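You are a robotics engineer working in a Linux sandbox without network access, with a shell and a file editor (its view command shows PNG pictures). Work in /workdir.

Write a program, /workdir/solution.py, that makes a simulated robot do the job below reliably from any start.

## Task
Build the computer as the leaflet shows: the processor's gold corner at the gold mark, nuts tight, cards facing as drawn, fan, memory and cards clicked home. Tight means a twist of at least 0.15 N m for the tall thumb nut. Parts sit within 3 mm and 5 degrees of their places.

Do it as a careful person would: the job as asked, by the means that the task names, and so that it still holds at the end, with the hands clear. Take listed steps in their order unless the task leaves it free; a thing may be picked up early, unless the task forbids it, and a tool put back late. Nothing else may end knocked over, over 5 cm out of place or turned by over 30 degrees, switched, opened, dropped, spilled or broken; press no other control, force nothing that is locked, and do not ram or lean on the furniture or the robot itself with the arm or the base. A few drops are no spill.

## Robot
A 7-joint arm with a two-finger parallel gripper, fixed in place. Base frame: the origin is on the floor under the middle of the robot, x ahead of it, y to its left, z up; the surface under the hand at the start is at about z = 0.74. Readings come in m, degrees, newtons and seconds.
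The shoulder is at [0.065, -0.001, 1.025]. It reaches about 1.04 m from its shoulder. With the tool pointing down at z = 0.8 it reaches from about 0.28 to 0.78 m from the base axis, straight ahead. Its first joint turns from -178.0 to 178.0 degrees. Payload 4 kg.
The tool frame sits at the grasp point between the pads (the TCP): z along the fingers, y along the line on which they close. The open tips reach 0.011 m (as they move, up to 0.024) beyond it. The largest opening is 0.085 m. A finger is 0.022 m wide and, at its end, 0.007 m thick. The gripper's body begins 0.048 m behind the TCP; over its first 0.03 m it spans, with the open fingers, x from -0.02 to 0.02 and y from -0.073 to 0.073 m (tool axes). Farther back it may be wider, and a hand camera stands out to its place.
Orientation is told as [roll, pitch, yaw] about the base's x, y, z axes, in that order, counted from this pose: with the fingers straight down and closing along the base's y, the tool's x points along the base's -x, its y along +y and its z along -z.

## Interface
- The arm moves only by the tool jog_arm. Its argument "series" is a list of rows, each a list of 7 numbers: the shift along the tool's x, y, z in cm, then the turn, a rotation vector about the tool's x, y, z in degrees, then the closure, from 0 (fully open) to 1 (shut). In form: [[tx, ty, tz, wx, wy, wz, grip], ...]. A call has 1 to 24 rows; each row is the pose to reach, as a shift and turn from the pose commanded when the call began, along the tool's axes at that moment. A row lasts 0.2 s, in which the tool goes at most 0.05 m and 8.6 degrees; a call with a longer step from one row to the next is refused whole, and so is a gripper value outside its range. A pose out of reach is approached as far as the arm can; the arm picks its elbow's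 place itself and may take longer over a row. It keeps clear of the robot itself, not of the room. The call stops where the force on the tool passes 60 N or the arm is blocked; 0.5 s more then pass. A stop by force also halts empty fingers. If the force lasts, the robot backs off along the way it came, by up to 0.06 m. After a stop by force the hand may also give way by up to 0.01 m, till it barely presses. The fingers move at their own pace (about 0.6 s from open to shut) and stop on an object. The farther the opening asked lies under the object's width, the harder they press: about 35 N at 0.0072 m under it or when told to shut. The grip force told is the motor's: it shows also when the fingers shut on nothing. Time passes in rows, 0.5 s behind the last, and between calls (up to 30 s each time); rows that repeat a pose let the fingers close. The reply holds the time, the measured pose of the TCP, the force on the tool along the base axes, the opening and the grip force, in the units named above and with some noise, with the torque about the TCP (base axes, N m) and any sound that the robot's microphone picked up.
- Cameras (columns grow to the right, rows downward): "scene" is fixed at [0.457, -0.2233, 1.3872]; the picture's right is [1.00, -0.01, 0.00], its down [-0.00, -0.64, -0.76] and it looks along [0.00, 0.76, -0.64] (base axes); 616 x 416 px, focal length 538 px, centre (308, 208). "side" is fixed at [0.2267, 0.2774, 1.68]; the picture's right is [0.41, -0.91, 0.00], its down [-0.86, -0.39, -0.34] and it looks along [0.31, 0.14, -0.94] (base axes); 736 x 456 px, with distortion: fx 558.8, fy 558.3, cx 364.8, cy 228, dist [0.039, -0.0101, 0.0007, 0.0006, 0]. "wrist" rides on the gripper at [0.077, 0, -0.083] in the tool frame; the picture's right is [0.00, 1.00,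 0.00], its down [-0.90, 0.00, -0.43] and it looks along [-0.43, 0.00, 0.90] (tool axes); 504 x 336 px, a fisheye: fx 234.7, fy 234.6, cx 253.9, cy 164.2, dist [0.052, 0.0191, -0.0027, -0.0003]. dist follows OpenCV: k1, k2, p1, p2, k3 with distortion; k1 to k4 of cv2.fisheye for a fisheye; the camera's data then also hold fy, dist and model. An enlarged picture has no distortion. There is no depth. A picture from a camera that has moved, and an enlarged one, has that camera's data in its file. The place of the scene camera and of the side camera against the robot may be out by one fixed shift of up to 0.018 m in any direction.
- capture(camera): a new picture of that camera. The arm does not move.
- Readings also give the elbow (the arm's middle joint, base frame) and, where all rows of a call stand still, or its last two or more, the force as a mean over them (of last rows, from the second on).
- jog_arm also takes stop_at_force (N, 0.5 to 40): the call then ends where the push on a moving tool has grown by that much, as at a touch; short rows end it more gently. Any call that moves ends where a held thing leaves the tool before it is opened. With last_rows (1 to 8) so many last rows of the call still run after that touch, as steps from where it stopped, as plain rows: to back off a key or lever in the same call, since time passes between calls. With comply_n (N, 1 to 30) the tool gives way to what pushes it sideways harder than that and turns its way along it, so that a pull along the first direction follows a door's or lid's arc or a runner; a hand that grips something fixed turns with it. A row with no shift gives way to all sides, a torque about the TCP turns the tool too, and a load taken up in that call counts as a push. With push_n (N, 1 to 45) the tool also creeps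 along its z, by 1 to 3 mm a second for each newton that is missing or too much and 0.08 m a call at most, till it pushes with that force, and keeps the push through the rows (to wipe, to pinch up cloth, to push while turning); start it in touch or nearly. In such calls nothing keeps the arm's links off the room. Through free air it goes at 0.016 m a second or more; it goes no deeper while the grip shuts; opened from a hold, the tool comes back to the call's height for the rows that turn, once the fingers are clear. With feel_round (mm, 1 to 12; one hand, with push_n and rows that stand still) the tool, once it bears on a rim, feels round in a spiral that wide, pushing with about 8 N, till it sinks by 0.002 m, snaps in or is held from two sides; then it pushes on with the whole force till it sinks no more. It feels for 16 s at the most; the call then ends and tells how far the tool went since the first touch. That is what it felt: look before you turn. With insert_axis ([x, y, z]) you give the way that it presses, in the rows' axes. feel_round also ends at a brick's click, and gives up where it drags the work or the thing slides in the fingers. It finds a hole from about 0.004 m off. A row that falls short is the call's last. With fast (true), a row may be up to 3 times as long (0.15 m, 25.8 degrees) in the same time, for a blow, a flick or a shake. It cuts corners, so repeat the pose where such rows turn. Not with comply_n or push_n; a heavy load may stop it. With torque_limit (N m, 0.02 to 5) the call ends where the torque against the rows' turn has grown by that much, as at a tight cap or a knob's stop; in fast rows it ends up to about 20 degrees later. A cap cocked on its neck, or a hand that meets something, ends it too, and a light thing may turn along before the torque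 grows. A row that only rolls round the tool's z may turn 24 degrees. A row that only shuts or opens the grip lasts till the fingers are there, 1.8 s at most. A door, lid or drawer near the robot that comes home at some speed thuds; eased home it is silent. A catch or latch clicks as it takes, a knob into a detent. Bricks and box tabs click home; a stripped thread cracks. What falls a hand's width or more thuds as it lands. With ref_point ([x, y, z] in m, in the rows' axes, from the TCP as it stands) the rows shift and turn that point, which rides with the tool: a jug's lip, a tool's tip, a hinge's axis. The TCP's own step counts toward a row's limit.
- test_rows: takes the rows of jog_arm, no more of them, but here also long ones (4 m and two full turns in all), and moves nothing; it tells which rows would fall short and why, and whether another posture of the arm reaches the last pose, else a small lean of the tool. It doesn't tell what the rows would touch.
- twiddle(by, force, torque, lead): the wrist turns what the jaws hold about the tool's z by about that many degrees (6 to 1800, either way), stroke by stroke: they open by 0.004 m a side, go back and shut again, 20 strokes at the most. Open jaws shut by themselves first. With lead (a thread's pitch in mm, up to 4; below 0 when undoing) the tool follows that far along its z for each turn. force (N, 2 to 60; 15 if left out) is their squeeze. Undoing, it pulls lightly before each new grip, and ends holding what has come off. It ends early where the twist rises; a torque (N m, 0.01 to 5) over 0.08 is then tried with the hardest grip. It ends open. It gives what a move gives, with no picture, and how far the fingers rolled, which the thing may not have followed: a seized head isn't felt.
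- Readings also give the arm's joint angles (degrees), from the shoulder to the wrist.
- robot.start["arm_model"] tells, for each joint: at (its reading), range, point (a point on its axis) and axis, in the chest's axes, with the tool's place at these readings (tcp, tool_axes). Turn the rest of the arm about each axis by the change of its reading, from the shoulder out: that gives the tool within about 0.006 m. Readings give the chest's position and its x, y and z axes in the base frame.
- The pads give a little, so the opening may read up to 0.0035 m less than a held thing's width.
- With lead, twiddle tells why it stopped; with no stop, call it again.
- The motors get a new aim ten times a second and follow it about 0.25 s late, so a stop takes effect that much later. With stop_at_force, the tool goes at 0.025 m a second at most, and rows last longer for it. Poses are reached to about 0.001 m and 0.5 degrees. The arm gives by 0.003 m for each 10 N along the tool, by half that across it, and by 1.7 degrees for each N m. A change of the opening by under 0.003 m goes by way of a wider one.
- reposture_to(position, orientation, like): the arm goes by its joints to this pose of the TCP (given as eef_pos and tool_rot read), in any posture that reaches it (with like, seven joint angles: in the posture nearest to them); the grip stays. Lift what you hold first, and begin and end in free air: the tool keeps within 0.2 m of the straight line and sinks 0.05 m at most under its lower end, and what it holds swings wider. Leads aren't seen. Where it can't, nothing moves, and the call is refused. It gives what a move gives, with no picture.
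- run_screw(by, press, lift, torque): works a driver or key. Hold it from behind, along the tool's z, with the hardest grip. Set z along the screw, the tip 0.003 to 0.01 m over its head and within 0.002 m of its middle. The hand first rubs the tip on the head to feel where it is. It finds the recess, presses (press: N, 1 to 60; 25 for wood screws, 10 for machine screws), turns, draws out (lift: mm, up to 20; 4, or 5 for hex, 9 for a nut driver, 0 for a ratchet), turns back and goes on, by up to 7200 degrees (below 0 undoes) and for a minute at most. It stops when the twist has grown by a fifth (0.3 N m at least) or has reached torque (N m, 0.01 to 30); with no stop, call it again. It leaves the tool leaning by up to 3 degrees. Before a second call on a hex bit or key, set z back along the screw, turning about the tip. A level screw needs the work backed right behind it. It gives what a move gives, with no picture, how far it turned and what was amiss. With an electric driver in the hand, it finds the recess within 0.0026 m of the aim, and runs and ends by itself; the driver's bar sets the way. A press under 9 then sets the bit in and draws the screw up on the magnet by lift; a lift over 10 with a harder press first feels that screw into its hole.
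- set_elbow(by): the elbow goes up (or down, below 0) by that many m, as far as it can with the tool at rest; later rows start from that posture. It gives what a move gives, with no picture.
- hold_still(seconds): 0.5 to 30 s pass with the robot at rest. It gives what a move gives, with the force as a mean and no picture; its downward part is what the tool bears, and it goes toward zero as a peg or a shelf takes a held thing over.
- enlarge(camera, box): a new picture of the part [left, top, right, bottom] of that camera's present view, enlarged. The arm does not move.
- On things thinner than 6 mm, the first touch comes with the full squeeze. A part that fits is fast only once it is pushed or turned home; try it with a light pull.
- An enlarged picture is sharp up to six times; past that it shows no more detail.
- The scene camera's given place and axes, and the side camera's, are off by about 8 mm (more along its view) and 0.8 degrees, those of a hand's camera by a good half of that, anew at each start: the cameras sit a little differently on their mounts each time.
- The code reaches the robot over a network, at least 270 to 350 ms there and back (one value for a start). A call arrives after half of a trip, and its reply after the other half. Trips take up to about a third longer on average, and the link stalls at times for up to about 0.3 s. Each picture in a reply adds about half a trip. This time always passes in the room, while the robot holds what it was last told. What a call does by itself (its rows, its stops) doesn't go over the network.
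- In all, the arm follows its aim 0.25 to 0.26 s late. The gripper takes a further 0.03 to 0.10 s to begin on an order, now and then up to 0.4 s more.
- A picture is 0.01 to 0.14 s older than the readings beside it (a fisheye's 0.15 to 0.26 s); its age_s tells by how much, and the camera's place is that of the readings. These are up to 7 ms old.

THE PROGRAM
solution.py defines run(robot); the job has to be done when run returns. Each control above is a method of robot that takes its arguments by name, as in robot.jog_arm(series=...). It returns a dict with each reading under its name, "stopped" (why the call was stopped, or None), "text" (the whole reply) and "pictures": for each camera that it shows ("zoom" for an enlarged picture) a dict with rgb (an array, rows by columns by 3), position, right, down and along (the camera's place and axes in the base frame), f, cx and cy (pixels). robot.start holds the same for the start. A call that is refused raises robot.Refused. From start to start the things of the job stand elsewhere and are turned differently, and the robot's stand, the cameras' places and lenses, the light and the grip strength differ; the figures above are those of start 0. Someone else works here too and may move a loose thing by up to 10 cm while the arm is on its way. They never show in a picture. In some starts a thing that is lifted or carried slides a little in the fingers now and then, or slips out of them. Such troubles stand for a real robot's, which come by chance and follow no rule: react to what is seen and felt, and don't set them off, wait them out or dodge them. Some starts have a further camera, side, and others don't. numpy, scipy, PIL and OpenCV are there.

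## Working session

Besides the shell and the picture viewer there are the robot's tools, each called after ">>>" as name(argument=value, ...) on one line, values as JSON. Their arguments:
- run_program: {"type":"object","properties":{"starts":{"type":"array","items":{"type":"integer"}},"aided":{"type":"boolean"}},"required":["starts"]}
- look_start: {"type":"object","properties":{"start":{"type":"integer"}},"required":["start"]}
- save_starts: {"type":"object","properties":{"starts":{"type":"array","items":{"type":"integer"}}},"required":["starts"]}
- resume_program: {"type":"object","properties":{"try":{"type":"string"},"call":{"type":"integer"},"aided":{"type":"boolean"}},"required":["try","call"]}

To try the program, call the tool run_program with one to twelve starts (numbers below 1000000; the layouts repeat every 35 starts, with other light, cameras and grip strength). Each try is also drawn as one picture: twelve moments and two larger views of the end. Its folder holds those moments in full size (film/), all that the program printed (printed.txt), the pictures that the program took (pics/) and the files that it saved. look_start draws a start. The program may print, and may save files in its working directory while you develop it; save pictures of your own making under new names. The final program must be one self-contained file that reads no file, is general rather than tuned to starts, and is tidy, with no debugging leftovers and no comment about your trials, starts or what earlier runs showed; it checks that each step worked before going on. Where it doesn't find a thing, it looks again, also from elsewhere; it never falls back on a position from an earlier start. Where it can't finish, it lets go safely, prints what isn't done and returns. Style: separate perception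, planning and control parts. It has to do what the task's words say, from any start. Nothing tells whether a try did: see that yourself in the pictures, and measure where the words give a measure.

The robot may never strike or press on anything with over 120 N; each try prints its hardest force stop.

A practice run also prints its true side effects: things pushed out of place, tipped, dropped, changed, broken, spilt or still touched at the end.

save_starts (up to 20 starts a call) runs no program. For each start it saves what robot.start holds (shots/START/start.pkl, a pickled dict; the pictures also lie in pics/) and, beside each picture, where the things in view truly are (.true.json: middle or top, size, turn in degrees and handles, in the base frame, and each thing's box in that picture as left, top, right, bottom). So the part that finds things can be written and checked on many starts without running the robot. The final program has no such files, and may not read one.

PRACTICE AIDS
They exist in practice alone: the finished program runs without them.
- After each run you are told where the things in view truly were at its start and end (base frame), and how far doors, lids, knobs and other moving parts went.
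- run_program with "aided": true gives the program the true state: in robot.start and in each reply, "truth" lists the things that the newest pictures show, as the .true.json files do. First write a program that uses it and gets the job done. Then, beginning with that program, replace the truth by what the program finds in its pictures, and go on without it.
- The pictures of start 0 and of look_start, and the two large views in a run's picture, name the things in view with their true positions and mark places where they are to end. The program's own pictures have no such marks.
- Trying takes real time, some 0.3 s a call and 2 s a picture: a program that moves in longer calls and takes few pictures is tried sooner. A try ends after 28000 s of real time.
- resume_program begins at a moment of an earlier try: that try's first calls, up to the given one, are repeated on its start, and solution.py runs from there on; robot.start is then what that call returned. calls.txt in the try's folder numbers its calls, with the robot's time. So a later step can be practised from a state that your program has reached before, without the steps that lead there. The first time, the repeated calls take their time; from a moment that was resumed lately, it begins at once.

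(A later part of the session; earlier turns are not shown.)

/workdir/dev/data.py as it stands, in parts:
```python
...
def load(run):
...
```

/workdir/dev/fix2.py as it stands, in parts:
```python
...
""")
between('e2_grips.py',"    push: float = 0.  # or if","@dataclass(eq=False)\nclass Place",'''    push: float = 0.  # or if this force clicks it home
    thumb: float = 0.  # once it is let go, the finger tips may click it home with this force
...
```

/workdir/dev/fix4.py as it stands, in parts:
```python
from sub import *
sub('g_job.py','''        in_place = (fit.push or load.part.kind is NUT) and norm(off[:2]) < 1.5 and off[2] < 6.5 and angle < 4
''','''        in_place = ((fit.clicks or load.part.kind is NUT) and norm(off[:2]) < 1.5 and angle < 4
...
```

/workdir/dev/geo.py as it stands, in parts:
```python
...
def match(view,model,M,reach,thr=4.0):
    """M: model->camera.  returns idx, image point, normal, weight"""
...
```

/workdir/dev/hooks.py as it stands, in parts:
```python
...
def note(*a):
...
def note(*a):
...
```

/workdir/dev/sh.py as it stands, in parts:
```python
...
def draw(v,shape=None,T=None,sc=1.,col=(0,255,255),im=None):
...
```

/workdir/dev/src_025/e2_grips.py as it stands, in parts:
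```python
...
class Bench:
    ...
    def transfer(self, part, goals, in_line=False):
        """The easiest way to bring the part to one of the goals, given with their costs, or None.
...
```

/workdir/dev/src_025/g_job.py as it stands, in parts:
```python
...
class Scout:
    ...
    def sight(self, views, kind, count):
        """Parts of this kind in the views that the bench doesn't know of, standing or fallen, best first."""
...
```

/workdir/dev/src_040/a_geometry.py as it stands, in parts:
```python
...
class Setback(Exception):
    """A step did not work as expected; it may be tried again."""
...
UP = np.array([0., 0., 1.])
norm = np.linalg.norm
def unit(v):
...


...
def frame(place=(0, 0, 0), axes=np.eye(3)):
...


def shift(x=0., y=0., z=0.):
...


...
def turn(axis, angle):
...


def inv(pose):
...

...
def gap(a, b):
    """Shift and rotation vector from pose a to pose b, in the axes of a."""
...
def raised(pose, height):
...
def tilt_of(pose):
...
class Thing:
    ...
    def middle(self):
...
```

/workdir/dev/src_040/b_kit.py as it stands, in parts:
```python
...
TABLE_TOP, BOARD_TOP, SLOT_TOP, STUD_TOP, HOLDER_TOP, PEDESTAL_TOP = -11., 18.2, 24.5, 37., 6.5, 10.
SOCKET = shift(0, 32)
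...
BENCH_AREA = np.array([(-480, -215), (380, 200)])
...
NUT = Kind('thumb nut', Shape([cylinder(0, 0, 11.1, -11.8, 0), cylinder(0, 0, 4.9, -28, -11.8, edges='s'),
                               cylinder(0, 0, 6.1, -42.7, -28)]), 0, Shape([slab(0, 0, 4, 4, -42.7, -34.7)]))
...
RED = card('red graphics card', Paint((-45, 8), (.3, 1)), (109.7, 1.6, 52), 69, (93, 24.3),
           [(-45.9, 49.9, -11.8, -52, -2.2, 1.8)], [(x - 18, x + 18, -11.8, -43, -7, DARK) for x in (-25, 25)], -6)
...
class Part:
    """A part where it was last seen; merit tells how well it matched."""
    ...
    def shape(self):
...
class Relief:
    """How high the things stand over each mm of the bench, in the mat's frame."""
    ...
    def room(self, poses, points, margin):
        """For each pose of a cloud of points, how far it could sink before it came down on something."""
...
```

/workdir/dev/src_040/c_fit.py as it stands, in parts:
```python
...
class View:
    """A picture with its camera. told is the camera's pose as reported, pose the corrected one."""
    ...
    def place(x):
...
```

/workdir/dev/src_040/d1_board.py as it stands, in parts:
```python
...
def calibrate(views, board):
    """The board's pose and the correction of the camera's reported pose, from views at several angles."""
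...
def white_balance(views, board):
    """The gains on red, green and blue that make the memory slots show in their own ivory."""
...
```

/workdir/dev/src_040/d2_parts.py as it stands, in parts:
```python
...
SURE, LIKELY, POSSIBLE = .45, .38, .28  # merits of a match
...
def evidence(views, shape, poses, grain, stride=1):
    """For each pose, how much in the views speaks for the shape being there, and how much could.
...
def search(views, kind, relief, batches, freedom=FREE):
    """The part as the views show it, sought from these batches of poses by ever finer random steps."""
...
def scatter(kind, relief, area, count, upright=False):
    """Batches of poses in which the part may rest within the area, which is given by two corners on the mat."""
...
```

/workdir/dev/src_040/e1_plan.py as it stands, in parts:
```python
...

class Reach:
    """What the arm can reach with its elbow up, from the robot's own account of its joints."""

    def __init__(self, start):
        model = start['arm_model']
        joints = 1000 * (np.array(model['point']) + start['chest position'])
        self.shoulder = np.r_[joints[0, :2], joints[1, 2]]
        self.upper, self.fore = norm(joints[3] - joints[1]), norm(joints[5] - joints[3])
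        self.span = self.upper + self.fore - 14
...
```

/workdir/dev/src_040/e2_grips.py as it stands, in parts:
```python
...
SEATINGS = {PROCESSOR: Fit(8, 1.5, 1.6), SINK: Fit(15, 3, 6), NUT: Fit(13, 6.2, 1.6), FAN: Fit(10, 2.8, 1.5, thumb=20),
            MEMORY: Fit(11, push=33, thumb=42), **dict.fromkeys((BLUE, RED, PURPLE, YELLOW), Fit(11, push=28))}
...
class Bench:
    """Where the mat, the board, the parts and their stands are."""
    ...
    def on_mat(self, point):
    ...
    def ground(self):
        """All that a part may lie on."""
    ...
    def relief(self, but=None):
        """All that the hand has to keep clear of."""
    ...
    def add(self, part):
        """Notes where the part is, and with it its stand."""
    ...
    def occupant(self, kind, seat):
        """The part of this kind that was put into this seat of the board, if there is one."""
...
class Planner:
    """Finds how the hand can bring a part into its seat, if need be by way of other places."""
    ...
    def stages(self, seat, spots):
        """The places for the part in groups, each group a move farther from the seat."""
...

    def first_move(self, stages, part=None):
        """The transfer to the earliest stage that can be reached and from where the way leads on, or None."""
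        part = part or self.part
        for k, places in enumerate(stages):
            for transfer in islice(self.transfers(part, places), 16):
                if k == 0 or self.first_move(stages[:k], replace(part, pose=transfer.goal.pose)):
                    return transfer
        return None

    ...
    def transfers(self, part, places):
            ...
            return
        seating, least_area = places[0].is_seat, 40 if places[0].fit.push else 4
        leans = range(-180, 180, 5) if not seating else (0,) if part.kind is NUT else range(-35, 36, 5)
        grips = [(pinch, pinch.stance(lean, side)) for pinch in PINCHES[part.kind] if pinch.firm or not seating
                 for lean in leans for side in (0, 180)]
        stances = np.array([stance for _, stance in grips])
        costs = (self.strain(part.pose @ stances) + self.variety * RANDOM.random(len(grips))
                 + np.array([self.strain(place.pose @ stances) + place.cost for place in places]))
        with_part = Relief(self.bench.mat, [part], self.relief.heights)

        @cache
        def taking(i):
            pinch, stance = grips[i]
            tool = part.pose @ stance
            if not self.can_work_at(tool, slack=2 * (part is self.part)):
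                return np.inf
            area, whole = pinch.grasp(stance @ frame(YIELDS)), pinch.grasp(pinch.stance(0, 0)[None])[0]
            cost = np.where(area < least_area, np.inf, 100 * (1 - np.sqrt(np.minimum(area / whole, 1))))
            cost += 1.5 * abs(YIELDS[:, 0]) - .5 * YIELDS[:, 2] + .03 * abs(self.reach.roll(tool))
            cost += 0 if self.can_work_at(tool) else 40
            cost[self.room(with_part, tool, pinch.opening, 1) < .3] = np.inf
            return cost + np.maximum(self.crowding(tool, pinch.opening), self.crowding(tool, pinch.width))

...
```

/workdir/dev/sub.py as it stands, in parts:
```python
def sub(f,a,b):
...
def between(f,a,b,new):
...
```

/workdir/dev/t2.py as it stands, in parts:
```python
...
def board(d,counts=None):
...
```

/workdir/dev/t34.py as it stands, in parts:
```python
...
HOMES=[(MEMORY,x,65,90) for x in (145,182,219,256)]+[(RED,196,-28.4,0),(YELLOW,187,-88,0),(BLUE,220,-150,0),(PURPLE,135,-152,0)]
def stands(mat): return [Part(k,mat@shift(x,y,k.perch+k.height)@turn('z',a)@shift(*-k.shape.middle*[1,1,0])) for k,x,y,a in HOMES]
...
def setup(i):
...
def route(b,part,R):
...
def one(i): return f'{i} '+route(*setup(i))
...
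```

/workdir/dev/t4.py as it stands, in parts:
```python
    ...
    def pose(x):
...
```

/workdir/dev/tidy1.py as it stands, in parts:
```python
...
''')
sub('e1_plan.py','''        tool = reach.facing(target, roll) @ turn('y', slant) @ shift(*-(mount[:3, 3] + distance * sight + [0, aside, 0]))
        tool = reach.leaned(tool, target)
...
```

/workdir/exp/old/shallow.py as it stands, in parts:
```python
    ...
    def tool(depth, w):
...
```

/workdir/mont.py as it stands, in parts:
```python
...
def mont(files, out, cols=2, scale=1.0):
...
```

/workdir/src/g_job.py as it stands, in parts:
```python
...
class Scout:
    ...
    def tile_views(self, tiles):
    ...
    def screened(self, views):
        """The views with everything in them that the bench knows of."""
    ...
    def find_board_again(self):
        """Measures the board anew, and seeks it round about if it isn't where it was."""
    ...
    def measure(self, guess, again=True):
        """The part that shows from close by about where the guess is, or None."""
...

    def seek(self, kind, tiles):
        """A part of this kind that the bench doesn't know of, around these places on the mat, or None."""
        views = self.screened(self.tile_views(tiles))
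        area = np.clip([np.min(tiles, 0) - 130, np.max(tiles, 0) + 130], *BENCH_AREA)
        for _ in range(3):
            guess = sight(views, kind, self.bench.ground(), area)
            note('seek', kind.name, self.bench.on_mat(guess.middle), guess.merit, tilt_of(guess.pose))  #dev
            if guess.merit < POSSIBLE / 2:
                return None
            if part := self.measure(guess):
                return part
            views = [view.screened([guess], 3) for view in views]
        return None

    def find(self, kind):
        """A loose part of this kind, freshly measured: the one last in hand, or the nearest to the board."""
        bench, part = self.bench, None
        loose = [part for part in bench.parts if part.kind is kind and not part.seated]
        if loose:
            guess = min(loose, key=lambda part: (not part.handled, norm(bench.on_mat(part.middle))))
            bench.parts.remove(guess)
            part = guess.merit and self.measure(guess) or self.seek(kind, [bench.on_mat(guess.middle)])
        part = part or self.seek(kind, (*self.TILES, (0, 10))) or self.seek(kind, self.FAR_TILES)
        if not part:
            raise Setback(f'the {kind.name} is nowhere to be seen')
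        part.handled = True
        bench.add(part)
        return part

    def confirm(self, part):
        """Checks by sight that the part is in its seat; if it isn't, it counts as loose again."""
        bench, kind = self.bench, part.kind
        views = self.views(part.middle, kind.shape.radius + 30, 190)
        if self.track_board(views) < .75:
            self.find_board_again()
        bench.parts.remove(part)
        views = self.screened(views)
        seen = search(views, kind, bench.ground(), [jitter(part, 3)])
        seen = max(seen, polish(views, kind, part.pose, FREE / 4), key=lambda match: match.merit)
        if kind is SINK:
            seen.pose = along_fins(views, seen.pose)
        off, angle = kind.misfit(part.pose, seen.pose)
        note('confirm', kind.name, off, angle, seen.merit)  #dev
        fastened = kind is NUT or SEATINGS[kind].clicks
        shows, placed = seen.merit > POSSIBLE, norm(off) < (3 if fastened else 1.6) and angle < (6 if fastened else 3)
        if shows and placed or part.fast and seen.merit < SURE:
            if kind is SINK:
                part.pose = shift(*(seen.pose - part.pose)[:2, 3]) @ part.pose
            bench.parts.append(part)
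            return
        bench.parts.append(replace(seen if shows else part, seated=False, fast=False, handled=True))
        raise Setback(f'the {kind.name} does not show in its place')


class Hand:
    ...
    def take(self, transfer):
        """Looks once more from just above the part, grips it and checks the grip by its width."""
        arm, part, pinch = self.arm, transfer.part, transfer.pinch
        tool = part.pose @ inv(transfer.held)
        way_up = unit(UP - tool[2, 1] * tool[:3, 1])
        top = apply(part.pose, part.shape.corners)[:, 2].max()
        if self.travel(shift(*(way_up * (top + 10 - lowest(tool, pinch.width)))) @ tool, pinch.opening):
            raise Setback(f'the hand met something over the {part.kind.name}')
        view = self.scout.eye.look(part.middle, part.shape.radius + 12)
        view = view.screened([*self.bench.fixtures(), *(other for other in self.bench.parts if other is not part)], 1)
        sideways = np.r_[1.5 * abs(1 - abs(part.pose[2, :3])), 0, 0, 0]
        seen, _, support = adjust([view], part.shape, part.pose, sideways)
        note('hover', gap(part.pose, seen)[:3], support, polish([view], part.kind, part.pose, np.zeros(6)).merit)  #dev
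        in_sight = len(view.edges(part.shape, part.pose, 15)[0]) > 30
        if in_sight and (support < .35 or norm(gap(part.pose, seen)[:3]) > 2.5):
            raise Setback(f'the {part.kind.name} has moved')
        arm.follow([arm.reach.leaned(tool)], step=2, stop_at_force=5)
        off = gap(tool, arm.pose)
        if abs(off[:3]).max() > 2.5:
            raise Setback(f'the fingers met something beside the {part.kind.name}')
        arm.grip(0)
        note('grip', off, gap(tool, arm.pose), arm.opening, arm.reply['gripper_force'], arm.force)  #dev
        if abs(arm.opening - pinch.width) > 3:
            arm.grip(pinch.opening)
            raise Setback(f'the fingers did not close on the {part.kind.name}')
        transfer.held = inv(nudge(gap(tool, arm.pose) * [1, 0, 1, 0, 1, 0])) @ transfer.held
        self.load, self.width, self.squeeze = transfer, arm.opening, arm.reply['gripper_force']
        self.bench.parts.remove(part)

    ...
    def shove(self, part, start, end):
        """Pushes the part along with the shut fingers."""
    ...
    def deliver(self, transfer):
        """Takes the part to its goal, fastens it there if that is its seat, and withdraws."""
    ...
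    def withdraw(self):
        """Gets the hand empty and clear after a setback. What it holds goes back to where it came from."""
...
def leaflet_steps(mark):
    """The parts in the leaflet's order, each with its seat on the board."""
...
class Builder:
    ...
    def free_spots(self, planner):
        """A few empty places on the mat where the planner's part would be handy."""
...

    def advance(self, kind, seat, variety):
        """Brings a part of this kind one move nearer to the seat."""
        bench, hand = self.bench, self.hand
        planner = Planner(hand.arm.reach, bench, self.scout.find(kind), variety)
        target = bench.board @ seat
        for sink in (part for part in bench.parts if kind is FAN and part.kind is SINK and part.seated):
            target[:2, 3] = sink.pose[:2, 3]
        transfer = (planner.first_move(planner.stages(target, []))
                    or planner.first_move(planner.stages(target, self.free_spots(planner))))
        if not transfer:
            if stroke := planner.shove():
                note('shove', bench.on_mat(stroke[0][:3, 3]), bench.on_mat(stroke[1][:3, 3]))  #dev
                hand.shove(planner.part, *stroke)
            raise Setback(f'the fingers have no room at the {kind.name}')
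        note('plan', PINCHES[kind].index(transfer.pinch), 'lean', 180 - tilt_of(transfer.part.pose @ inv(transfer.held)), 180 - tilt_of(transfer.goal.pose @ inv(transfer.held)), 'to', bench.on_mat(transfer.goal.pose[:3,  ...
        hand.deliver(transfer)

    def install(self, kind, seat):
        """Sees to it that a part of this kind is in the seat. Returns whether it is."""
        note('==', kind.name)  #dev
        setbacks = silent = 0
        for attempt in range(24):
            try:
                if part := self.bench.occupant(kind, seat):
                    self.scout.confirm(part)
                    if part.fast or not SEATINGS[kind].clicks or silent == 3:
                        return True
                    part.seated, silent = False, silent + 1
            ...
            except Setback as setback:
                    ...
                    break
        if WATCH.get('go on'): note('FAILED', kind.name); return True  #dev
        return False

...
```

```bash
cd /workdir; cat src/d1_board.py | sed -n 1,93p; cat dev/sh.py
```

```text
from c_fit import *
from b_kit import *
#>>

def board_pattern():
    """The board from above at 1 mm a pixel, with zero mean."""
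    x, y = np.meshgrid(*[np.arange(-150, 151)] * 2)
    paint = np.tile(np.float32((20, 65, 45)), (*x.shape, 1))
    patches = [(slot, colour) for slots, colour in SLOTS.values() for slot in slots]
    patches += [((0, 32, 47, 47), SLOTS['white'][1]), ((0, 32, 38, 38), SLOTS['yellow'][1])]
    for (x0, y0, length, width), colour in patches:
        paint[(abs(x - x0) < length / 2) & (abs(y - y0) < width / 2)] = colour
    pattern, inside = opponent(cv2.GaussianBlur(paint, (0, 0), 2.5)), (abs(x) < 103) & (abs(y) < 88)
    return (pattern - pattern[inside].mean(0)) * inside[..., None]


def spot_board(view, around, span, yaws, grain):
    """Correlates the board's pattern with the picture laid flat. Returns the score and the board's pose."""
    steps = np.arange(-span - 150, span + 150, grain)
    x, y = np.meshgrid(around[0] + steps, around[1] + steps)
    pixels = view.project(np.stack([x, y, np.full(x.shape, around[2] + SLOT_TOP - 2)], -1))
    flat = opponent(view.sample(pixels, cv2.GaussianBlur(view.smooth, (0, 0), 1)))
    window, size, pattern = (int(190 / grain) | 1,) * 2, int(300 / grain) | 1, board_pattern()
    contrast = window[0] * np.sqrt((cv2.blur(flat ** 2, window) - cv2.blur(flat, window) ** 2).sum(-1).clip(0) + .03)
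    inner, best = np.s_[size // 2:-(size // 2), size // 2:-(size // 2)], (-1., None)
    for yaw in yaws:
        warp = cv2.getRotationMatrix2D((150, 150), -float(yaw), 1 / grain) + [0, 0, size // 2 - 150]
        template = cv2.warpAffine(pattern, warp, (size, size))
        score = cv2.matchTemplate(flat, template / np.linalg.norm(template), cv2.TM_CCORR) / contrast[inner]
        at = np.unravel_index(score.argmax(), score.shape)
        if score[at] > best[0]:
            best = score[at], shift(x[inner][at], y[inner][at], around[2]) @ turn('z', yaw)
    return best


def calibrate(views, board):
    """The board's pose and the correction of the camera's reported pose, from views at several angles."""
    corners = np.array([(90 * i, 70 * j, SLOT_TOP) for i, j in CORNERS])
    guesses = [spot_board(view, board[:3, 3], 30, yaw_of(board) + np.arange(-5, 6), 1.5)[1] for view in views]

    def misses(x):
        points = apply(board @ nudge([*x[:3], 0, 0, x[3]]), corners)
        return np.r_[np.ravel([view.pixels(apply(inv(view.told @ nudge(x[4:])), points)) - pixels
                               for view, pixels in seen]), .02 * x[4:]]

    for _ in range(2):
        seen = []
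        for view, guess in zip(views, guesses):
            starts = (adjust([view], SOCKETS, raised(guess, height), (5, 5, 10, 2, 2, 2))[0]
                      for height in (-8, -4, 0, 4, 8))
            fits = (adjust([view], BOARD, start, (2, 2, 3, 1, 1, 1), reaches=(4, 3, 2)) for start in starts)
            pose, _, support = max(fits, key=lambda fit: fit[2])
            if support > .6:
                seen.append((view, view.project(apply(pose, corners))))
        if len(seen) < 4:
            raise Setback('the board is not clear in enough views')
        x = least_squares(misses, np.zeros(10), loss='soft_l1').x
        for view in views:
            view.pose = view.told @ nudge(x[4:])
        board, more, support = adjust(views, BOARD, board @ nudge([*x[:3], 0, 0, x[3]]),
                                      (2, 2, 2, 0, 0, 1), (4, 3, 2, 2), (2, 2, 2, 1, 1, 1))
        guesses = [board] * len(views)
    note('calibrated', gap(np.eye(4), board), gap(np.eye(4), nudge(x[4:]) @ more), support)  #dev
    if support < .8:
        raise Setback('the views of the board disagree')
    return board, nudge(x[4:]) @ more


def white_balance(views, board):
    """The gains on red, green and blue that make the memory slots show in their own ivory."""
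    rims = apply(board, np.concatenate([lattice((x + side, y - 30, SLOT_TOP), (x + side, y + 30, SLOT_TOP), 4)
                                        for x, y, _, _ in SLOTS['white'][0] for side in (-2.8, 2.8)]))
    colours = 1 + np.concatenate([view.sample(view.project(rims)[None])[0, view.shows(rims)] for view in views])
    return np.clip(IVORY / np.median(colours / colours[:, 1:2], 0), .75, 1.3)


class Eye:
    """The wrist camera."""

    def __init__(self, robot, arm):
        self.robot, self.arm = robot, arm
        self.whole = View(robot.capture(camera='wrist')['pictures']['wrist'])
        self.mount, self.correction, self.gains = inv(arm.pose) @ self.whole.told, np.eye(4), np.ones(3)

    def look(self, target, radius):
        """An enlarged picture of what lies within the radius of the target, with the hand in it known."""
        local = apply(inv(self.arm.pose @ self.mount @ self.correction), target)
        half = np.clip(self.whole.focal[0] * np.arctan(radius / norm(local)), 42, 160)
        centre = np.clip(self.whole.pixels(local), half, self.whole.size - half)
        corners = [int(c) for c in (*(centre - half), *(centre + half))]
        view = View(self.robot.enlarge(camera='wrist', box=corners)['pictures']['zoom'], self.gains)
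        view.pose, view.tool = view.told @ self.correction, view.told @ inv(self.mount)
        return view.screened([Thing(Shape(hand_shape(round(self.arm.opening)).solids[:-1]), view.tool)], .7)
import sys,time,pickle,glob,re,os; sys.path[:0]=['/workdir','/workdir/src','/workdir/dev']
os.environ['OMP_NUM_THREADS']=os.environ['OPENBLAS_NUM_THREADS']='1'
from g_job import *
import lay
cv2.setNumThreads(1)
from mont import mont
np.set_printoptions(precision=1,suppress=True,linewidth=200)
KINDS={k.name:k for k in (PROCESSOR,SINK,NUT,FAN,MEMORY,BLUE,RED,PURPLE,YELLOW)}
GAINS={'030_start180':(.86,1.,1.08)}
def shot(run,n):
    S=pickle.load(open(f'/workdir/runs/{run}/shots/{n}.pkl','rb')); v=View(S['pic'],S.get('gains',GAINS.get(run,(1.,1.,1.)))); v.pose=v.told@S['HE']; v.tool=v.told@inv(S['mount']); v.S=S; v.n=n
    return v.screened([Thing(Shape(hand_shape(round(S['opening'])).solids[:-1]), v.tool)], .7)
def ids(run): return sorted(int(os.path.basename(f)[:-4]) for f in glob.glob(f'/workdir/runs/{run}/shots/*.pkl'))
def draw(v,shape=None,T=None,sc=1.,col=(0,255,255),im=None):
    if im is None: im=cv2.resize(v.rgb[...,::-1],None,fx=sc,fy=sc,interpolation=cv2.INTER_AREA if sc<1 else cv2.INTER_CUBIC)
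    if shape is not None:
      for u in v.edges(shape,T)[1]:
        u=(u+.5)*sc-.5; cv2.circle(im,(int(u[0]*16),int(u[1]*16)),6,col,-1,cv2.LINE_AA,4)
    return im
import d1_board,d2_parts,e2_grips,g_job,f_arm
def _note(*a): print(*a)
for _m in (d1_board,d2_parts,e2_grips,g_job,f_arm): _m.note=_note
```

```bash
cd /workdir/dev; cat > rp.py <<'E'
from sh import *
import json
def pics(run): return sorted(int(os.path.basename(f).split('_')[0]) for f in glob.glob(f'/workdir/runs/{run}/pics/*_zoom.png'))
def pic(run,n,cam='zoom'):
    f=f'/workdir/runs/{run}/pics/{n:03d}_{cam}'; j=json.load(open(f+'.json')); j['rgb']=cv2.imread(f+'.png')[...,::-1].copy(); return j
class Rep:
    def __init__(s,run,xy,yaw):
        s.run=run; f=f'/workdir/dev/cal_{run}.pkl'
        if not os.path.exists(f):
            vs=[View(pic(run,n)) for n in pics(run)[:7]]
            B,HE=calibrate(vs,shift(*xy,751)@turn('z',yaw)); pickle.dump((B,HE,white_balance(vs,B)),open(f,'wb'))
        s.B,s.HE,s.gains=pickle.load(open(f,'rb'))
    def view(s,n):
        v=View(pic(s.run,n),s.gains); v.pose=v.told@s.HE; return v
E
cat > u1.py <<'E'
from rp import *
R=Rep('040_start225',(520,371),-45); b=Bench(R.B)
st=leaflet_steps(raised(SOCKET,BOARD_TOP))
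for k,s in st[:3]: b.parts.append(Part(k,b.board@s,seated=True))
print([p.middle for p in b.parts])
class S(Scout):
    def __init__(s): s.bench=b
sc=S()
for grp in ((196,198,200),(202,204,206),(229,231,234),(236,238,240)):
    views=sc.screened([R.view(n) for n in grp])
    area=b.on_mat([543,400,800])+[[-30],[30]]
    p=search(views,NUT,b.ground(),scatter(NUT,b.ground(),area,20000))
    print(grp,p.merit,b.on_mat(p.middle),p.middle[2]-b.level,tilt_of(p.pose),[x[0] for x in evidence(views,NUT.shape,p.pose[None],1.5)], b.ground().room(p.pose[None],NUT.shape.skin,0))
    ims=[draw(v,NUT.shape,p.pose,.7) for v in views]
mont(ims,'/workdir/v/a.png',3,1)
E
python u1.py; sed -n 1,205p ../src/a_geometry.py | grep -n "class Relief" -A45
```

```text
calibrated [519.1 371.3 750.7  -0.    0.  -44.9] [-0.1  2.3  7.6 -0.  -0.3  0.4] 0.9328025477707006
[array([541.7, 394. , 774.2]), array([541.7, 394. , 790.7]), array([490.8, 393.9, 801.6])]
(196, 198, 200) 0.29469266100362873 [-1.4 44.6] 52.48652112571176 93.49512832933931 [np.float64(74.16678619384766), np.float64(251.6750364303589)] [-13.7]
(202, 204, 206) 0.16330712065014388 [-0.9 29.3] 59.09226441233977 84.09647151847224 [np.float64(43.88976192474365), np.float64(268.7559596300125)] [-6.2]
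(229, 231, 234) 0.27120371056277887 [ 4.8 51.8] 61.159516639711796 79.49928805100377 [np.float64(76.6426649093628), np.float64(282.60183000564575)] [-2.3]
(236, 238, 240) 0.2755128216292498 [-1.8 17. ] 51.6569103520261 93.69466982154657 [np.float64(66.1718521118164), np.float64(240.17703321576118)] [-15.9]
```

```bash
cd /workdir; cat runs/03[1-9]_*/log.txt | grep " measure " | python -c "
import sys,re,collections,numpy as np
D=collections.defaultdict(list)
for l in sys.stdin:
    m=re.search(r'measure (.*?) (-?\d\.\d\d) ',l); D[m[1]].append(float(m[2]))
for k,v in D.items(): v=np.sort(v); print(k,len(v),v[:14],np.median(v))
"; grep -n "class Relief" -A42 src/*.py | cut -d- -f3-
python - <<'E'
import json,glob,numpy as np
for run,lo in (('040_start220',560),):
    T={int(l.split()[0]):l.split()[1] for l in open(f'runs/{run}/calls.txt') if l[0].isdigit()}
    for f in sorted(glob.glob(f'runs/{run}/pics/*.json'),key=lambda f:int(f.split('/')[-1].split('_')[0])):
        n=int(f.split('/')[-1].split('_')[0])
        if n<lo: continue
        j=json.load(open(f))
        print(n,round(j['f']),end=' | ')
E
```

```text
processor 49 [0.78 0.79 0.79 0.79 0.8  0.8  0.8  0.8  0.81 0.81 0.81 0.81 0.81 0.81] 0.82
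heat sink 52 [0.07 0.62 0.65 0.66 0.67 0.67 0.68 0.68 0.68 0.68 0.68 0.69 0.7  0.7 ] 0.72
thumb nut 177 [0.   0.47 0.5  0.51 0.51 0.52 0.55 0.56 0.7  0.71 0.72 0.74 0.74 0.74] 0.78
fan 59 [0.45 0.57 0.57 0.58 0.59 0.59 0.6  0.6  0.6  0.6  0.61 0.61 0.61 0.61] 0.65
memory module 172 [0.46 0.47 0.5  0.54 0.56 0.56 0.57 0.59 0.6  0.62 0.62 0.62 0.62 0.62] 0.735
red graphics card 45 [0.74 0.75 0.76 0.77 0.78 0.78 0.78 0.79 0.79 0.79 0.79 0.79 0.79 0.8 ] 0.81
blue flash drive 42 [0.56 0.62 0.66 0.72 0.72 0.73 0.73 0.74 0.74 0.74 0.76 0.76 0.76 0.77] 0.78
yellow sound card 49 [0.39 0.47 0.51 0.62 0.63 0.63 0.64 0.65 0.67 0.67 0.67 0.68 0.68 0.69] 0.72
purple radio card 37 [0.63 0.63 0.64 0.64 0.65 0.65 0.65 0.66 0.66 0.66 0.66 0.66 0.66 0.67] 0.68
src/b_kit.py:155:class Relief:
    """How high the things stand over each mm of the bench, in the mat's frame."""
    CORNER, CELLS = np.array([-600, -400]), np.array([1200, 800])

    def __init__(self, mat, things, heights=np.full(CELLS[::-1], TABLE_TOP, 'f4')):
        self.mat, self.heights, self.spread = mat, heights.copy(), {}
        for thing in things:
            pose = inv(mat) @ thing.pose
            for solid in thing.shape.bodies:
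                cells = apply(pose, solid.corners)[:, :2] - self.CORNER
                low, high = (np.clip(c, 0, self.CELLS).astype(int) for c in (cells.min(0), cells.max(0) + 2))
                x, y = np.meshgrid(*map(np.arange, low + self.CORNER, high + self.CORNER))
                drop = solid.entry(apply(inv(pose), np.dstack([x, y, np.full(x.shape, 500)])), -pose[2, :3])
                patch = self.heights[low[1]:high[1], low[0]:high[0]]
                np.maximum(patch, 500 - drop, out=patch)

    def at(self, points, margin=0):
        """The greatest height within the margin of each point of the mat's frame."""
        if margin not in self.spread:
            self.spread[margin] = cv2.dilate(self.heights, np.ones((2 * margin + 1,) * 2, 'u1'))
        column, row = (np.clip(points[..., k] - self.CORNER[k] + .5, 0, self.CELLS[k] - 1).astype('i4') for k in (0, 1))
        return self.spread[margin].take(row * self.CELLS[0] + column)

    def room(self, poses, points, margin):
        """For each pose of a cloud of points, how far it could sink before it came down on something."""
        points = apply(inv(self.mat) @ poses, points)
        return (points[..., 2] - self.at(points, margin)).min(-1, initial=np.inf)
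561 520 | 563 520 | 567 405 | 574 383 | 576 381 | 578 379 | 580 430 | 582 430 | 584 430 | 586 521 | 588 518 | 590 521 | 593 465 | 607 516 | 609 520 | 611 517 | 615 560 | 629 517 | 631 521 | 634 521 | 637 558 | 651 520 | 653 518 | 655 518 | 658 562 | 672 521 | 675 515 | 677 521 | 680 562 | 694 521 | 696 517 | 698 521 | 701 562 | 715 520 | 718 521 | 720 518 | 723 562 | 737 520 | 739 517 | 741 520 | 744 562 | 758 517 | 760 520 | 763 518 | 766 558 | 780 520 | 782 518 | 784 517 | 787 514 | 801 518 | 803 520 | 805 520 | 809 619 | 823 518 | 825 521 | 827 518 | 830 615 | 844 520 | 846 520 | 848 520 | 851 620 | 872 518 | 874 520 | 876 521 | 879 614 | 898 518 | 900 521 | 902 520 | 905 615 | 923 518 | 925 521 | 927 517 | 930 620 | 949 518 | 951 517 | 953 518 | 956 621 | 975 518 | 977 520 | 979 521 | 982 559 | 1001 520 | 1003 518 | 1005 521 | 1008 534 | 1015 381 | 1017 381 | 1019 381 | 1021 434 | 1023 433 | 1025 430 | 1027 514 | 1029 523 | 1031 518 | 1035 431 | 1051 518 | 1053 518 | 1055 520 | 1058 587 | 1067 354 | 
```

```bash
cd /workdir; python mont.py v/m.png 6 0.42 runs/040_start220/pics/{588,609,631,653,675,696,718,739,760,782,803,825,846,874,900,925,951,977,1003,1029,1053,1067}_zoom.png
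```

```text
(no output)
```

View /workdir/v/m.png

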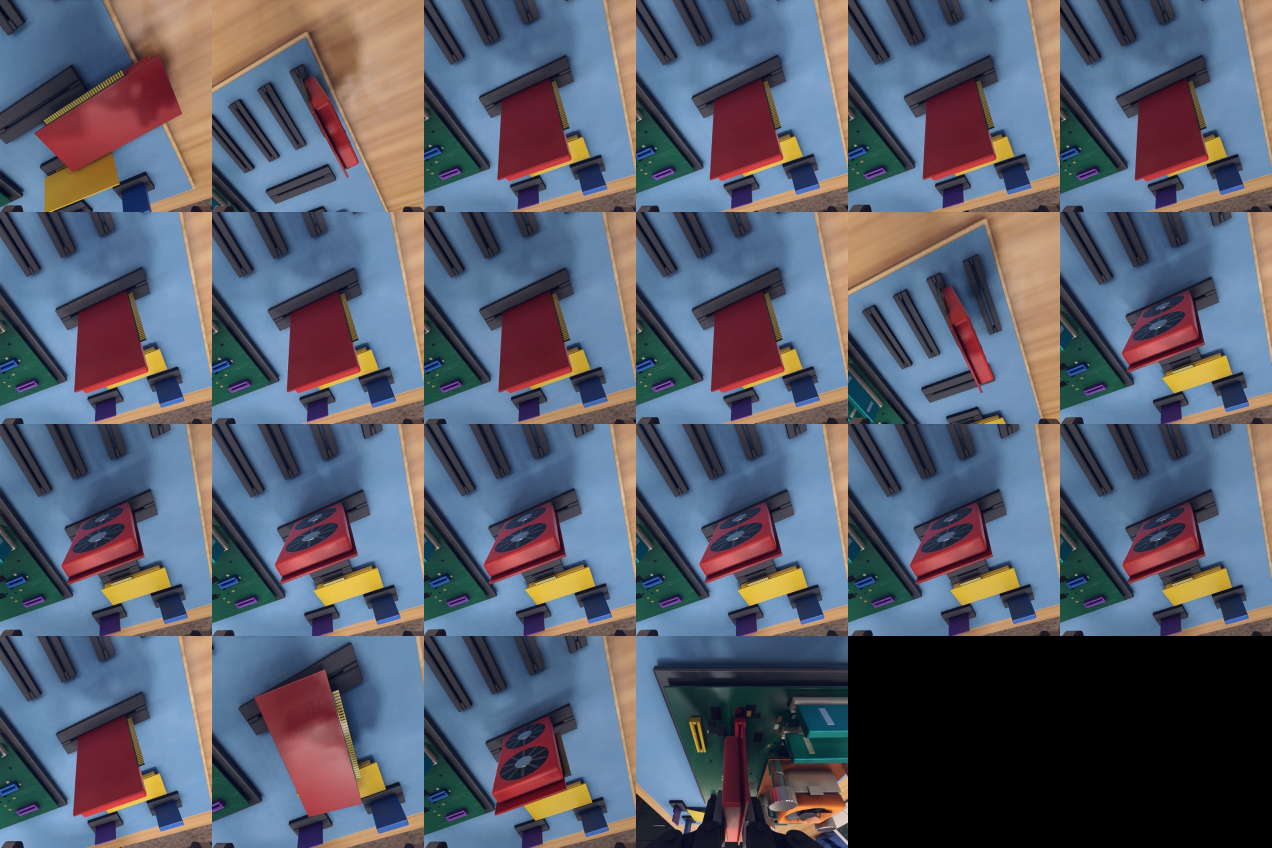

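```bash
cd /workdir/dev; cat > u2.py <<'E'
from rp import *
from t34 import stands, Blind, route, HOMES
R=Rep('040_start220',(441,355),-43); b=Bench(R.B); b.stands=stands(b.mat)
st=leaflet_steps(raised(SOCKET,BOARD_TOP))
for k,s in st[:11]: b.parts.append(Part(k,b.board@s,seated=True))
b.parts+=[replace(s) for s in b.stands[5:]]
RE=Reach(pickle.load(open(f'/workdir/shots/{220%35}/start.pkl','rb')))
class S(Scout):
    def __init__(s): s.bench=b
sc=S(); out=[]
for grp in ((607,609,611),(629,631,634),(651,653,655),(780,782,784),(801,803,805),(823,825,827),(844,846,848),(975,977,979),(1001,1003,1005),(1027,1029,1031),(1051,1053,1055)):
    views=sc.screened([R.view(n) for n in grp])
    c=np.mean([v.pose[:3,3]+190*v.pose[:3,2] for v in views],0)
    area=np.array([[150,-80],[270,90]])
    p=search(views,RED,b.ground(),scatter(RED,b.ground(),area,60000)); out.append(p.pose)
    print(grp,'%.2f'%p.merit,b.on_mat(p.middle),'%.1f'%(p.middle[2]-b.level),(inv(b.mat)@p.pose)[:3,:3].T.ravel()*57.3)
    b.parts.append(p); q=replace(p); print('   ',route(b,p,RE)); b.parts.remove(p)
pickle.dump((b,out),open('u2.pkl','wb'))
E
time python u2.py
```

```text
calibrated [440.7 355.5 751.1   0.    0.  -42.9] [-0.8  1.7  5.2 -0.2 -0.  -0.2] 0.9503085931318247
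(607, 609, 611) 0.78 [268.5  67.6] 54.5 [  7.3   0.   56.8 -56.8  -0.3   7.3   0.3 -57.3  -0. ]
    red  t90 | p1 18>25 a57 216,-23 t90 | p0 50>40 a364 184,-23 t0 | p0 0>0 a472 seat 5.1s
(629, 631, 634) 0.78 [192.4 -35.4] 54.1 [  0.1  -7.6  56.8  -0.   56.8   7.6 -57.3  -0.    0. ]
    red  t90 | p1 17>25 a60 164,-23 t90 | p0 55>35 a448 seat 5.3s
(651, 653, 655) 0.73 [192.5 -35. ] 49.5 [  0.1  -7.7  56.8   0.1  56.8   7.7 -57.3   0.1   0.1]
    red  t90 | p1 17>25 a54 164,-23 t90 | p0 55>35 a448 seat 5.1s
(780, 782, 784) 0.77 [192.8 -35.3] 54.2 [  0.1  -7.6  56.8  -0.1  56.8   7.6 -57.3  -0.1   0. ]
    red  t90 | p1 17>25 a60 164,-23 t90 | p0 55>35 a448 seat 4.9s
(801, 803, 805) 0.80 [231.6  67.4] 54.5 [  7.5  -0.   56.8 -56.8  -0.3   7.5   0.3 -57.3  -0.1]
    red  t90 | p1 17>25 a57 216,-23 t90 | p0 50>40 a364 184,-23 t0 | p0 0>0 a472 seat 4.9s
(823, 825, 827) 0.72 [186.8 -10.6] 53.4 [  0.3   7.7  56.8   1.6 -56.8   7.7  57.3   1.6  -0.5]
    red  t90 | p1 17>25 a56 216,-23 t90 | p0 50>40 a364 184,-23 t0 | p0 0>0 a472 seat 3.8s
(844, 846, 848) 0.73 [187.3 -10.7] 53.9 [  0.1   7.5  56.8   0.8 -56.8   7.5  57.3   0.7  -0.2]
    red  t90 | p1 18>25 a57 216,-23 t90 | p0 50>40 a364 184,-23 t0 | p0 0>0 a472 seat 3.5s
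(975, 977, 979) 0.73 [187.6 -10.7] 54.2 [  0.2   7.6  56.8   0.8 -56.8   7.6  57.3   0.7  -0.3]
    red  t90 | p1 17>25 a57 216,-23 t90 | p0 50>40 a364 184,-23 t0 | p0 0>0 a472 seat 3.6s
(1001, 1003, 1005) 0.78 [191.9 -35.5] 54.2 [  0.1  -7.6  56.8   0.   56.8   7.6 -57.3  -0.    0.1]
    red  t90 | p1 17>25 a57 164,-23 t90 | p0 55>35 a448 seat 4.7s
(1027, 1029, 1031) 0.85 [185.5 -67. ] 18.0 [ -6.9 -56.5   6.4   0.6   6.4  56.9 -56.9   6.9  -0.1]
    red  t90 | p1 36>60 a61 164,-23 t90 | p0 55>35 a460 seat 2.1s
(1051, 1053, 1055) 0.65 [191.5 -17.7] 56.3 [ -0.1   0.  -57.3   0.6 -57.3  -0.  -57.3  -0.6   0.1]
    red  t90 | p0 55>35 a460 seat 0.4s
real	1m1.516s
user	0m57.655s
sys	0m3.827s
```

```bash
cd /workdir/dev && python - <<'E'
from sub import *
between('g_job.py', "    def seek(self, kind, tiles):", "    def confirm(self, part):", '''    def seek(self, kind, tiles):
        """Yields close measurements of what may be a part of this kind around these places on the mat."""
        views = self.screened(self.tile_views(tiles))
        area = np.clip([np.min(tiles, 0) - 130, np.max(tiles, 0) + 130], *BENCH_AREA)
        for _ in range(3):
            guess = sight(views, kind, self.bench.ground(), area)
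            note('seek', kind.name, self.bench.on_mat(guess.middle), guess.merit, tilt_of(guess.pose))  #dev
            if guess.merit < POSSIBLE / 2:
                return
            yield self.measure(guess)
            views = [view.screened([guess], 3) for view in views]

    def matches(self, kind):
        """Yields measurements from an ever wider search.

        It begins at the loose part that was last in hand, or else at the one nearest to the board.
        """
        bench = self.bench
        if loose := [part for part in bench.parts if part.kind is kind and not part.seated]:
            guess = min(loose, key=lambda part: (not part.handled, norm(bench.on_mat(part.middle))))
            bench.parts.remove(guess)
            if guess.merit:
                yield self.measure(guess)
            yield from self.seek(kind, [bench.on_mat(guess.middle)])
        yield from self.seek(kind, (*self.TILES, (0, 10)))
        yield from self.seek(kind, self.FAR_TILES)

    def find(self, kind):
        """A loose part of this kind, freshly measured: the first sure match, or else the best one."""
        found = []
        for part in filter(None, self.matches(kind)):
            found.append(part)
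            if part.merit > SURE:
                break
        if not found:
            raise Setback(f'the {kind.name} is nowhere to be seen')
        part = replace(max(found, key=lambda match: match.merit), handled=True)
        self.bench.add(part)
        return part

''')
sub('g_job.py', """        way_up = unit(UP - tool[2, 1] * tool[:3, 1])
        top =""", """        top =""")
sub('g_job.py', "shift(*(way_up * (top", "shift(*(way_up(tool) * (top")
sub('e1_plan.py', "class Reach:", '''def way_up(tool):
    """The steepest direction in which the fingers can slide off the faces that they close on."""
    return unit(UP - tool[2, 1] * tool[:3, 1])


class Reach:''')
sub('e2_grips.py', """        with_part = Relief(self.bench.mat, [part], self.relief.heights)

""", """
        @cache
        def own_relief(pinch):
            across, up = (part.pose @ pinch.origin)[:3, 1], way_up(part.pose @ pinch.origin)
            return Relief(frame(part.middle - 200 * up, np.c_[np.cross(across, up), across, up]), [part])

""")
sub('e2_grips.py', "self.room(with_part, tool,", "self.room(own_relief(pinch), tool,")
sub('e2_grips.py', """    def first_move(self, stages, part=None):""", '''    def plan(self, seat, spots, stopovers):
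        """The next transfer towards the seat that doesn't lead back to one of the stopovers, or None."""
        return self.first_move([[place for place in places if all(norm(gap(place.pose, at)) > 5 for at in stopovers)]
                                for places in self.stages(seat, spots)])

    def first_move(self, stages, part=None):''')
sub('b_kit.py', """    def __init__(self, mat, things, heights=np.full(CELLS[::-1], TABLE_TOP, 'f4')):
        self.mat, self.heights, self.spread = mat, heights.copy(), {}""", """    def __init__(self, mat, things):
        self.mat, self.heights, self.spread = mat, np.full(self.CELLS[::-1], TABLE_TOP, 'f4'), {}""")
sub('g_job.py', '''    def advance(self, kind, seat, variety):
        """Brings a part of this kind one move nearer to the seat."""''', '''    def advance(self, kind, seat, variety, stopovers):
        """Brings a part of this kind one move nearer to the seat; returns where it has put it."""''')
sub('g_job.py', """        transfer = (planner.first_move(planner.stages(target, []))
                    or planner.first_move(planner.stages(target, self.free_spots(planner))))
""", """        transfer = planner.plan(target, [], stopovers) or planner.plan(target, self.free_spots(planner), stopovers)
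""")
sub('g_job.py', """        hand.deliver(transfer)

""", """        hand.deliver(transfer)
        return transfer.goal.pose

""")
between('g_job.py', "        setbacks = silent = 0\n", "        if WATCH.get('go on')", '''        setbacks, silent, stopovers = 0, 0, []
        while setbacks < 12:
            try:
                if part := self.bench.occupant(kind, seat):
                    self.scout.confirm(part)
                    if part.fast or not SEATINGS[kind].clicks or silent == 3:
                        return True
                    part.seated, silent = False, silent + 1
                    raise Setback('no click was heard')
                if len(stopovers) == 7:
                    raise Setback('moving it about leads nowhere')
                stopovers.append(self.advance(kind, seat, 10. * (setbacks + len(stopovers) // 3), stopovers))
            except Setback as setback:
                print(f'Setback with the {kind.name}: {setback}.')
                note('SETBACK', setback)  #dev
                setbacks, stopovers, self.troubled = setbacks + 1, [], True
                with suppress(Setback):
                    self.hand.withdraw()
                    self.scout.find_board_again()
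''')
E
grep -n "Relief(" ../src/*.py; grep -n "def seek" -B2 -A3 ../src/g_job.py; grep -n "def confirm" -B4 -A2 ../src/g_job.py; grep -n "def install" -A28 ../src/g_job.py
cat > u3.py <<'E'
from rp import *
from t34 import route
b,out=pickle.load(open('u2.pkl','rb'))
E
sed -i 's/^for grp in ((607/for grp in () and ((607/; s/^pickle.dump.*//' u2.py; python - <<'E'
s=open('/workdir/dev/u2.py').read()
s+='''
out=pickle.load(open('u2.pkl','rb'))[1]
for P in out:
    p=Part(RED,P); b.parts.append(p); print('   ',route(b,p,RE)); b.parts.remove(p)
'''
open('/workdir/dev/u3.py','w').write(s)
E
time python u3.py
```

```text
../src/e2_grips.py:134:        return Relief(self.mat, self.floors() + self.fixtures() + self.parts)
../src/e2_grips.py:138:        return Relief(self.mat, [*self.floors(), *self.fixtures(), Thing(LEAFLET, self.mat @ BEHIND_MAT),
../src/e2_grips.py:264:            return Relief(frame(part.middle - 200 * up, np.c_[np.cross(across, up), across, up]), [part])
../src/e2_grips.py:300:        alone, steps, options = Relief(self.bench.mat, [part]), np.arange(0, 41, 4), []
105-        return part
106-
107:    def seek(self, kind, tiles):
108-        """Yields close measurements of what may be a part of this kind around these places on the mat."""
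109-        views = self.screened(self.tile_views(tiles))
110-        area = np.clip([np.min(tiles, 0) - 130, np.max(tiles, 0) + 130], *BENCH_AREA)
143-        part = replace(max(found, key=lambda match: match.merit), handled=True)
144-        self.bench.add(part)
145-        return part
146-
147:    def confirm(self, part):
148-        """Checks by sight that the part is in its seat; if it isn't, it counts as loose again."""
149-        bench, kind = self.bench, part.kind
486:    def install(self, kind, seat):
487-        """Sees to it that a part of this kind is in the seat. Returns whether it is."""
488-        note('==', kind.name)  #dev
489-        setbacks, silent, stopovers = 0, 0, []
490-        while setbacks < 12:
491-            try:
492-                if part := self.bench.occupant(kind, seat):
493-                    self.scout.confirm(part)
494-                    if part.fast or not SEATINGS[kind].clicks or silent == 3:
495-                        return True
496-                    part.seated, silent = False, silent + 1
497-                    raise Setback('no click was heard')
498-                if len(stopovers) == 7:
499-                    raise Setback('moving it about leads nowhere')
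500-                stopovers.append(self.advance(kind, seat, 10. * (setbacks + len(stopovers) // 3), stopovers))
501-            except Setback as setback:
502-                print(f'Setback with the {kind.name}: {setback}.')
503-                note('SETBACK', setback)  #dev
504-                setbacks, stopovers, self.troubled = setbacks + 1, [], True
505-                with suppress(Setback):
506-                    self.hand.withdraw()
507-                    self.scout.find_board_again()
508-        if WATCH.get('go on'): note('FAILED', kind.name); return True  #dev
509-        return False
510-
511-    def build(self, steps):
512-        """Takes the steps in order and, after any trouble, checks the clicked parts again. Returns those not done."""
513-        for done, step in enumerate(steps):
514-            if not self.install(*step):
    red  t90 | p0 55>35 a448 seat 0.5s
    red  t90 | p0 55>35 a448 seat 0.5s
    red  t90 | p0 55>35 a402 seat 0.7s
    red  t90 | p0 55>35 a448 seat 0.5s
    red  t90 | p0 55>35 a448 seat 0.4s
    red  t90 | p0 41>50 a242 184,-23 t0 | p0 0>0 a472 seat 0.9s
    red  t90 | p0 41>50 a232 184,-23 t0 | p0 0>0 a472 seat 1.0s
    red  t90 | p0 41>50 a232 184,-23 t0 | p0 0>0 a472 seat 0.9s
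    red  t90 | p0 55>35 a448 seat 0.5s
    red  t90 | p1 36>60 a61 164,-23 t90 | p0 60>30 a483 seat 1.9s
    red  t90 | p0 60>30 a483 seat 0.4s
real	0m8.557s
user	0m7.641s
sys	0m0.900s
```

```bash
cd /workdir/dev; cat e4.py | head -40; (time python t34.py > t34_new.txt) 2>&1 | grep real; grep -c . t34_new.txt; grep NONE t34_new.txt; sed -n 1,3p ../runs/040_start220/calls.txt; sed -n 620,632p ../runs/040_start220/calls.txt
```

```text
from sub import *
between('g_job.py',"            elif height < fit.funnel:","            start = max(fit.hover - 2,",'''            elif height < fit.funnel and self.guide():
                return
''')
sub('g_job.py',"    def put(self):",'''    def guide(self):
        """Pushes the load lightly into the funnel that it rests in; returns whether it went in.

        A card that is askew turns part of the way under the push, which tells how to turn it further.
        """
        goal = self.load.goal
        for _ in range(3):
            self.arm.press(12)
            off = self.carried @ inv(goal.pose)
            note('guided', gap(goal.pose, self.carried))  #dev
            if self.height() < goal.fit.caught + .5:
                return True
            if abs(yaw_of(off)) < .25:
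                break
            aside = (apply(off, middle := apply(goal.pose, self.load.part.shape.middle)) - middle)[:2]
            goal.pose = shift(*aside) @ about(middle, turn('z', yaw_of(off) + .7 * np.sign(yaw_of(off)))) @ goal.pose
            if self.tap((0, 0), goal.fit.hover - 2) < goal.fit.caught:
                return True
        return False

    def put(self):''')
real	1m7.596s
57
42 red  t81 NONE 14.6s
51 thum t82 NONE 10.5s
1 0.2 s capture
2 0.6 s capture
3 7.0 s jog_arm
620 2069.5 s enlarge
621 2073.7 s jog_arm
622 2074.0 s enlarge
623 2083.5 s jog_arm
624 2084.7 s jog_arm
625 2085.0 s enlarge
626 2090.7 s jog_arm
627 2094.1 s jog_arm
628 2095.8 s jog_arm
629 2098.1 s jog_arm
630 2099.7 s jog_arm
631 2101.3 s jog_arm
632 2103.9 s jog_arm
```

```bash
cd /workdir/dev; sed -i "1s#'/workdir/src'#os.environ.get('SRC','/workdir/src')#" sh.py; SRC=/workdir/dev/src_040 python t34.py > t34_old.txt; grep NONE t34_old.txt; diff <(sed 's/ [0-9.]*s$//' t34_old.txt) <(sed 's/ [0-9.]*s$//' t34_new.txt); ls ../exp; grep -ln "resume\|choose" ../exp/* *.py 2>/dev/null
```

```text
42 red  t81 NONE 14.9s
51 thum t82 NONE 10.4s
40,42c40,42
< 39 red  t114 | p1 63>25 a56 216,-23 t90 | p0 55>35 a422 seat
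< 40 red  t82 | p1 33>55 a58 164,-23 t90 | p0 55>35 a460 seat
< 41 red  t79 | p1 46>30 a51 164,-23 t90 | p0 60>30 a483 seat
---
> 39 red  t114 | p1 42>50 a54 164,-23 t90 | p0 60>30 a483 seat
> 40 red  t82 | p1 33>55 a58 164,-23 t90 | p0 60>30 a502 seat
> 41 red  t79 | p1 46>30 a51 164,-23 t90 | p0 60>30 a502 seat
44c44
< 43 red  t93 | p1 47>30 a54 145,39 t90 | p0 55>35 a460 seat
---
> 43 red  t93 | p1 47>30 a54 145,39 t90 | p0 60>30 a502 seat
click.py
goon.py
mix.py
old
pull.py
push.py
silent.py
skew.py
smoke.py
../exp/click.py
../exp/mix.py
../exp/push.py
../exp/silent.py
../exp/smoke.py
hooks.py
sol_034.py
```

```bash
cd /workdir; cat exp/smoke.py exp/silent.py; ls exp/old; grep -l "resum" exp/old/* ; cd dev; cat > u4.py <<'E'
from t34 import *
for i in (42,51):
    b,p,R=setup(i); print(D[i][0],p.kind.name,b.on_mat(p.middle),p.middle[2]-b.level,(inv(b.mat)@p.pose)[:3,:3].T.ravel()*57.3, norm((p.middle-R.shoulder)[:2]))
    for _ in range(4):
        pl=Planner(R,b,p); s=pl.shove()
        if not s: print('no shove'); break
        p.pose=shift(*(s[1]-s[0])[:2,3])@p.pose; q=p.pose; r=route(b,p,R); print(b.on_mat(p.middle),r); p.pose=q
        if 'NONE' not in r: break
E
python u4.py
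```

```text
WATCH['go on'] = True
def choose(steps):
    return [steps[i] for i in {4: (0, 1, 2, 6), 1: (7, 8, 9, 10, 11), 2: (11, 12, 13, 14), 3: (1, 2, 3)}[START]]
_find = Scout.find
def find(self, kind):
    if START == 3 and kind is NUT:
        for p in self.bench.parts:
            if p.kind is NUT and tilt_of(p.pose) > 30: p.handled = True
    return _find(self, kind)
Scout.find = find

LIMIT = 1500
def choose(steps): return [steps[i] for i in (0, 1, 6, 7, 9, 11, 13)]
_press, _up = Arm.press, Hand.comes_up
def press(self, force):
    hand = WATCH['hand']; k = hand.load and hand.load.part.kind
    if k in (RED, YELLOW) and not WATCH.get(k):
        WATCH[k] = WATCH['fake'] = True; force = 9 + START % 2 * 2; note('WEAK PUSH', force)
    _press(self, force)
def comes_up(self, h): return False if WATCH.pop('fake', 0) else _up(self, h)
Arm.press, Hand.comes_up = press, comes_up
_install = Builder.install
def install(self, kind, seat):
    r = _install(self, kind, seat); WATCH.pop('fake', 0)
    if kind is YELLOW and not WATCH.get('popped'): WATCH['popped'] = True; self.hand.arm.clicks -= 1; note('FAKE POP')
    return r
Builder.install = install
flat.py
jam.py
scan.py
shallow.py
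025_start16 red graphics card [195.  -58.3] 10.27473028172551 [ 57.3  -0.2   0.    0.    9.2  56.6  -0.2 -56.6   9.2] 504.74916005317766
[150.5  67.5] red  t81 | p1 56>35 a43 145,39 t90 | p0 60>30 a502 seat 3.6s
025_start8 thumb nut [-52.   15.1] 28.650116307450503 [ -0.7  -7.7 -56.8  57.1  -5.1  -0.   -5.1 -56.6   7.7] 603.3307278433197
[-250.9 -146.4] thum t82 | p0 27>55 a58 -251,-146 t0 | p4 0>0 a85 seat 2.2s
```

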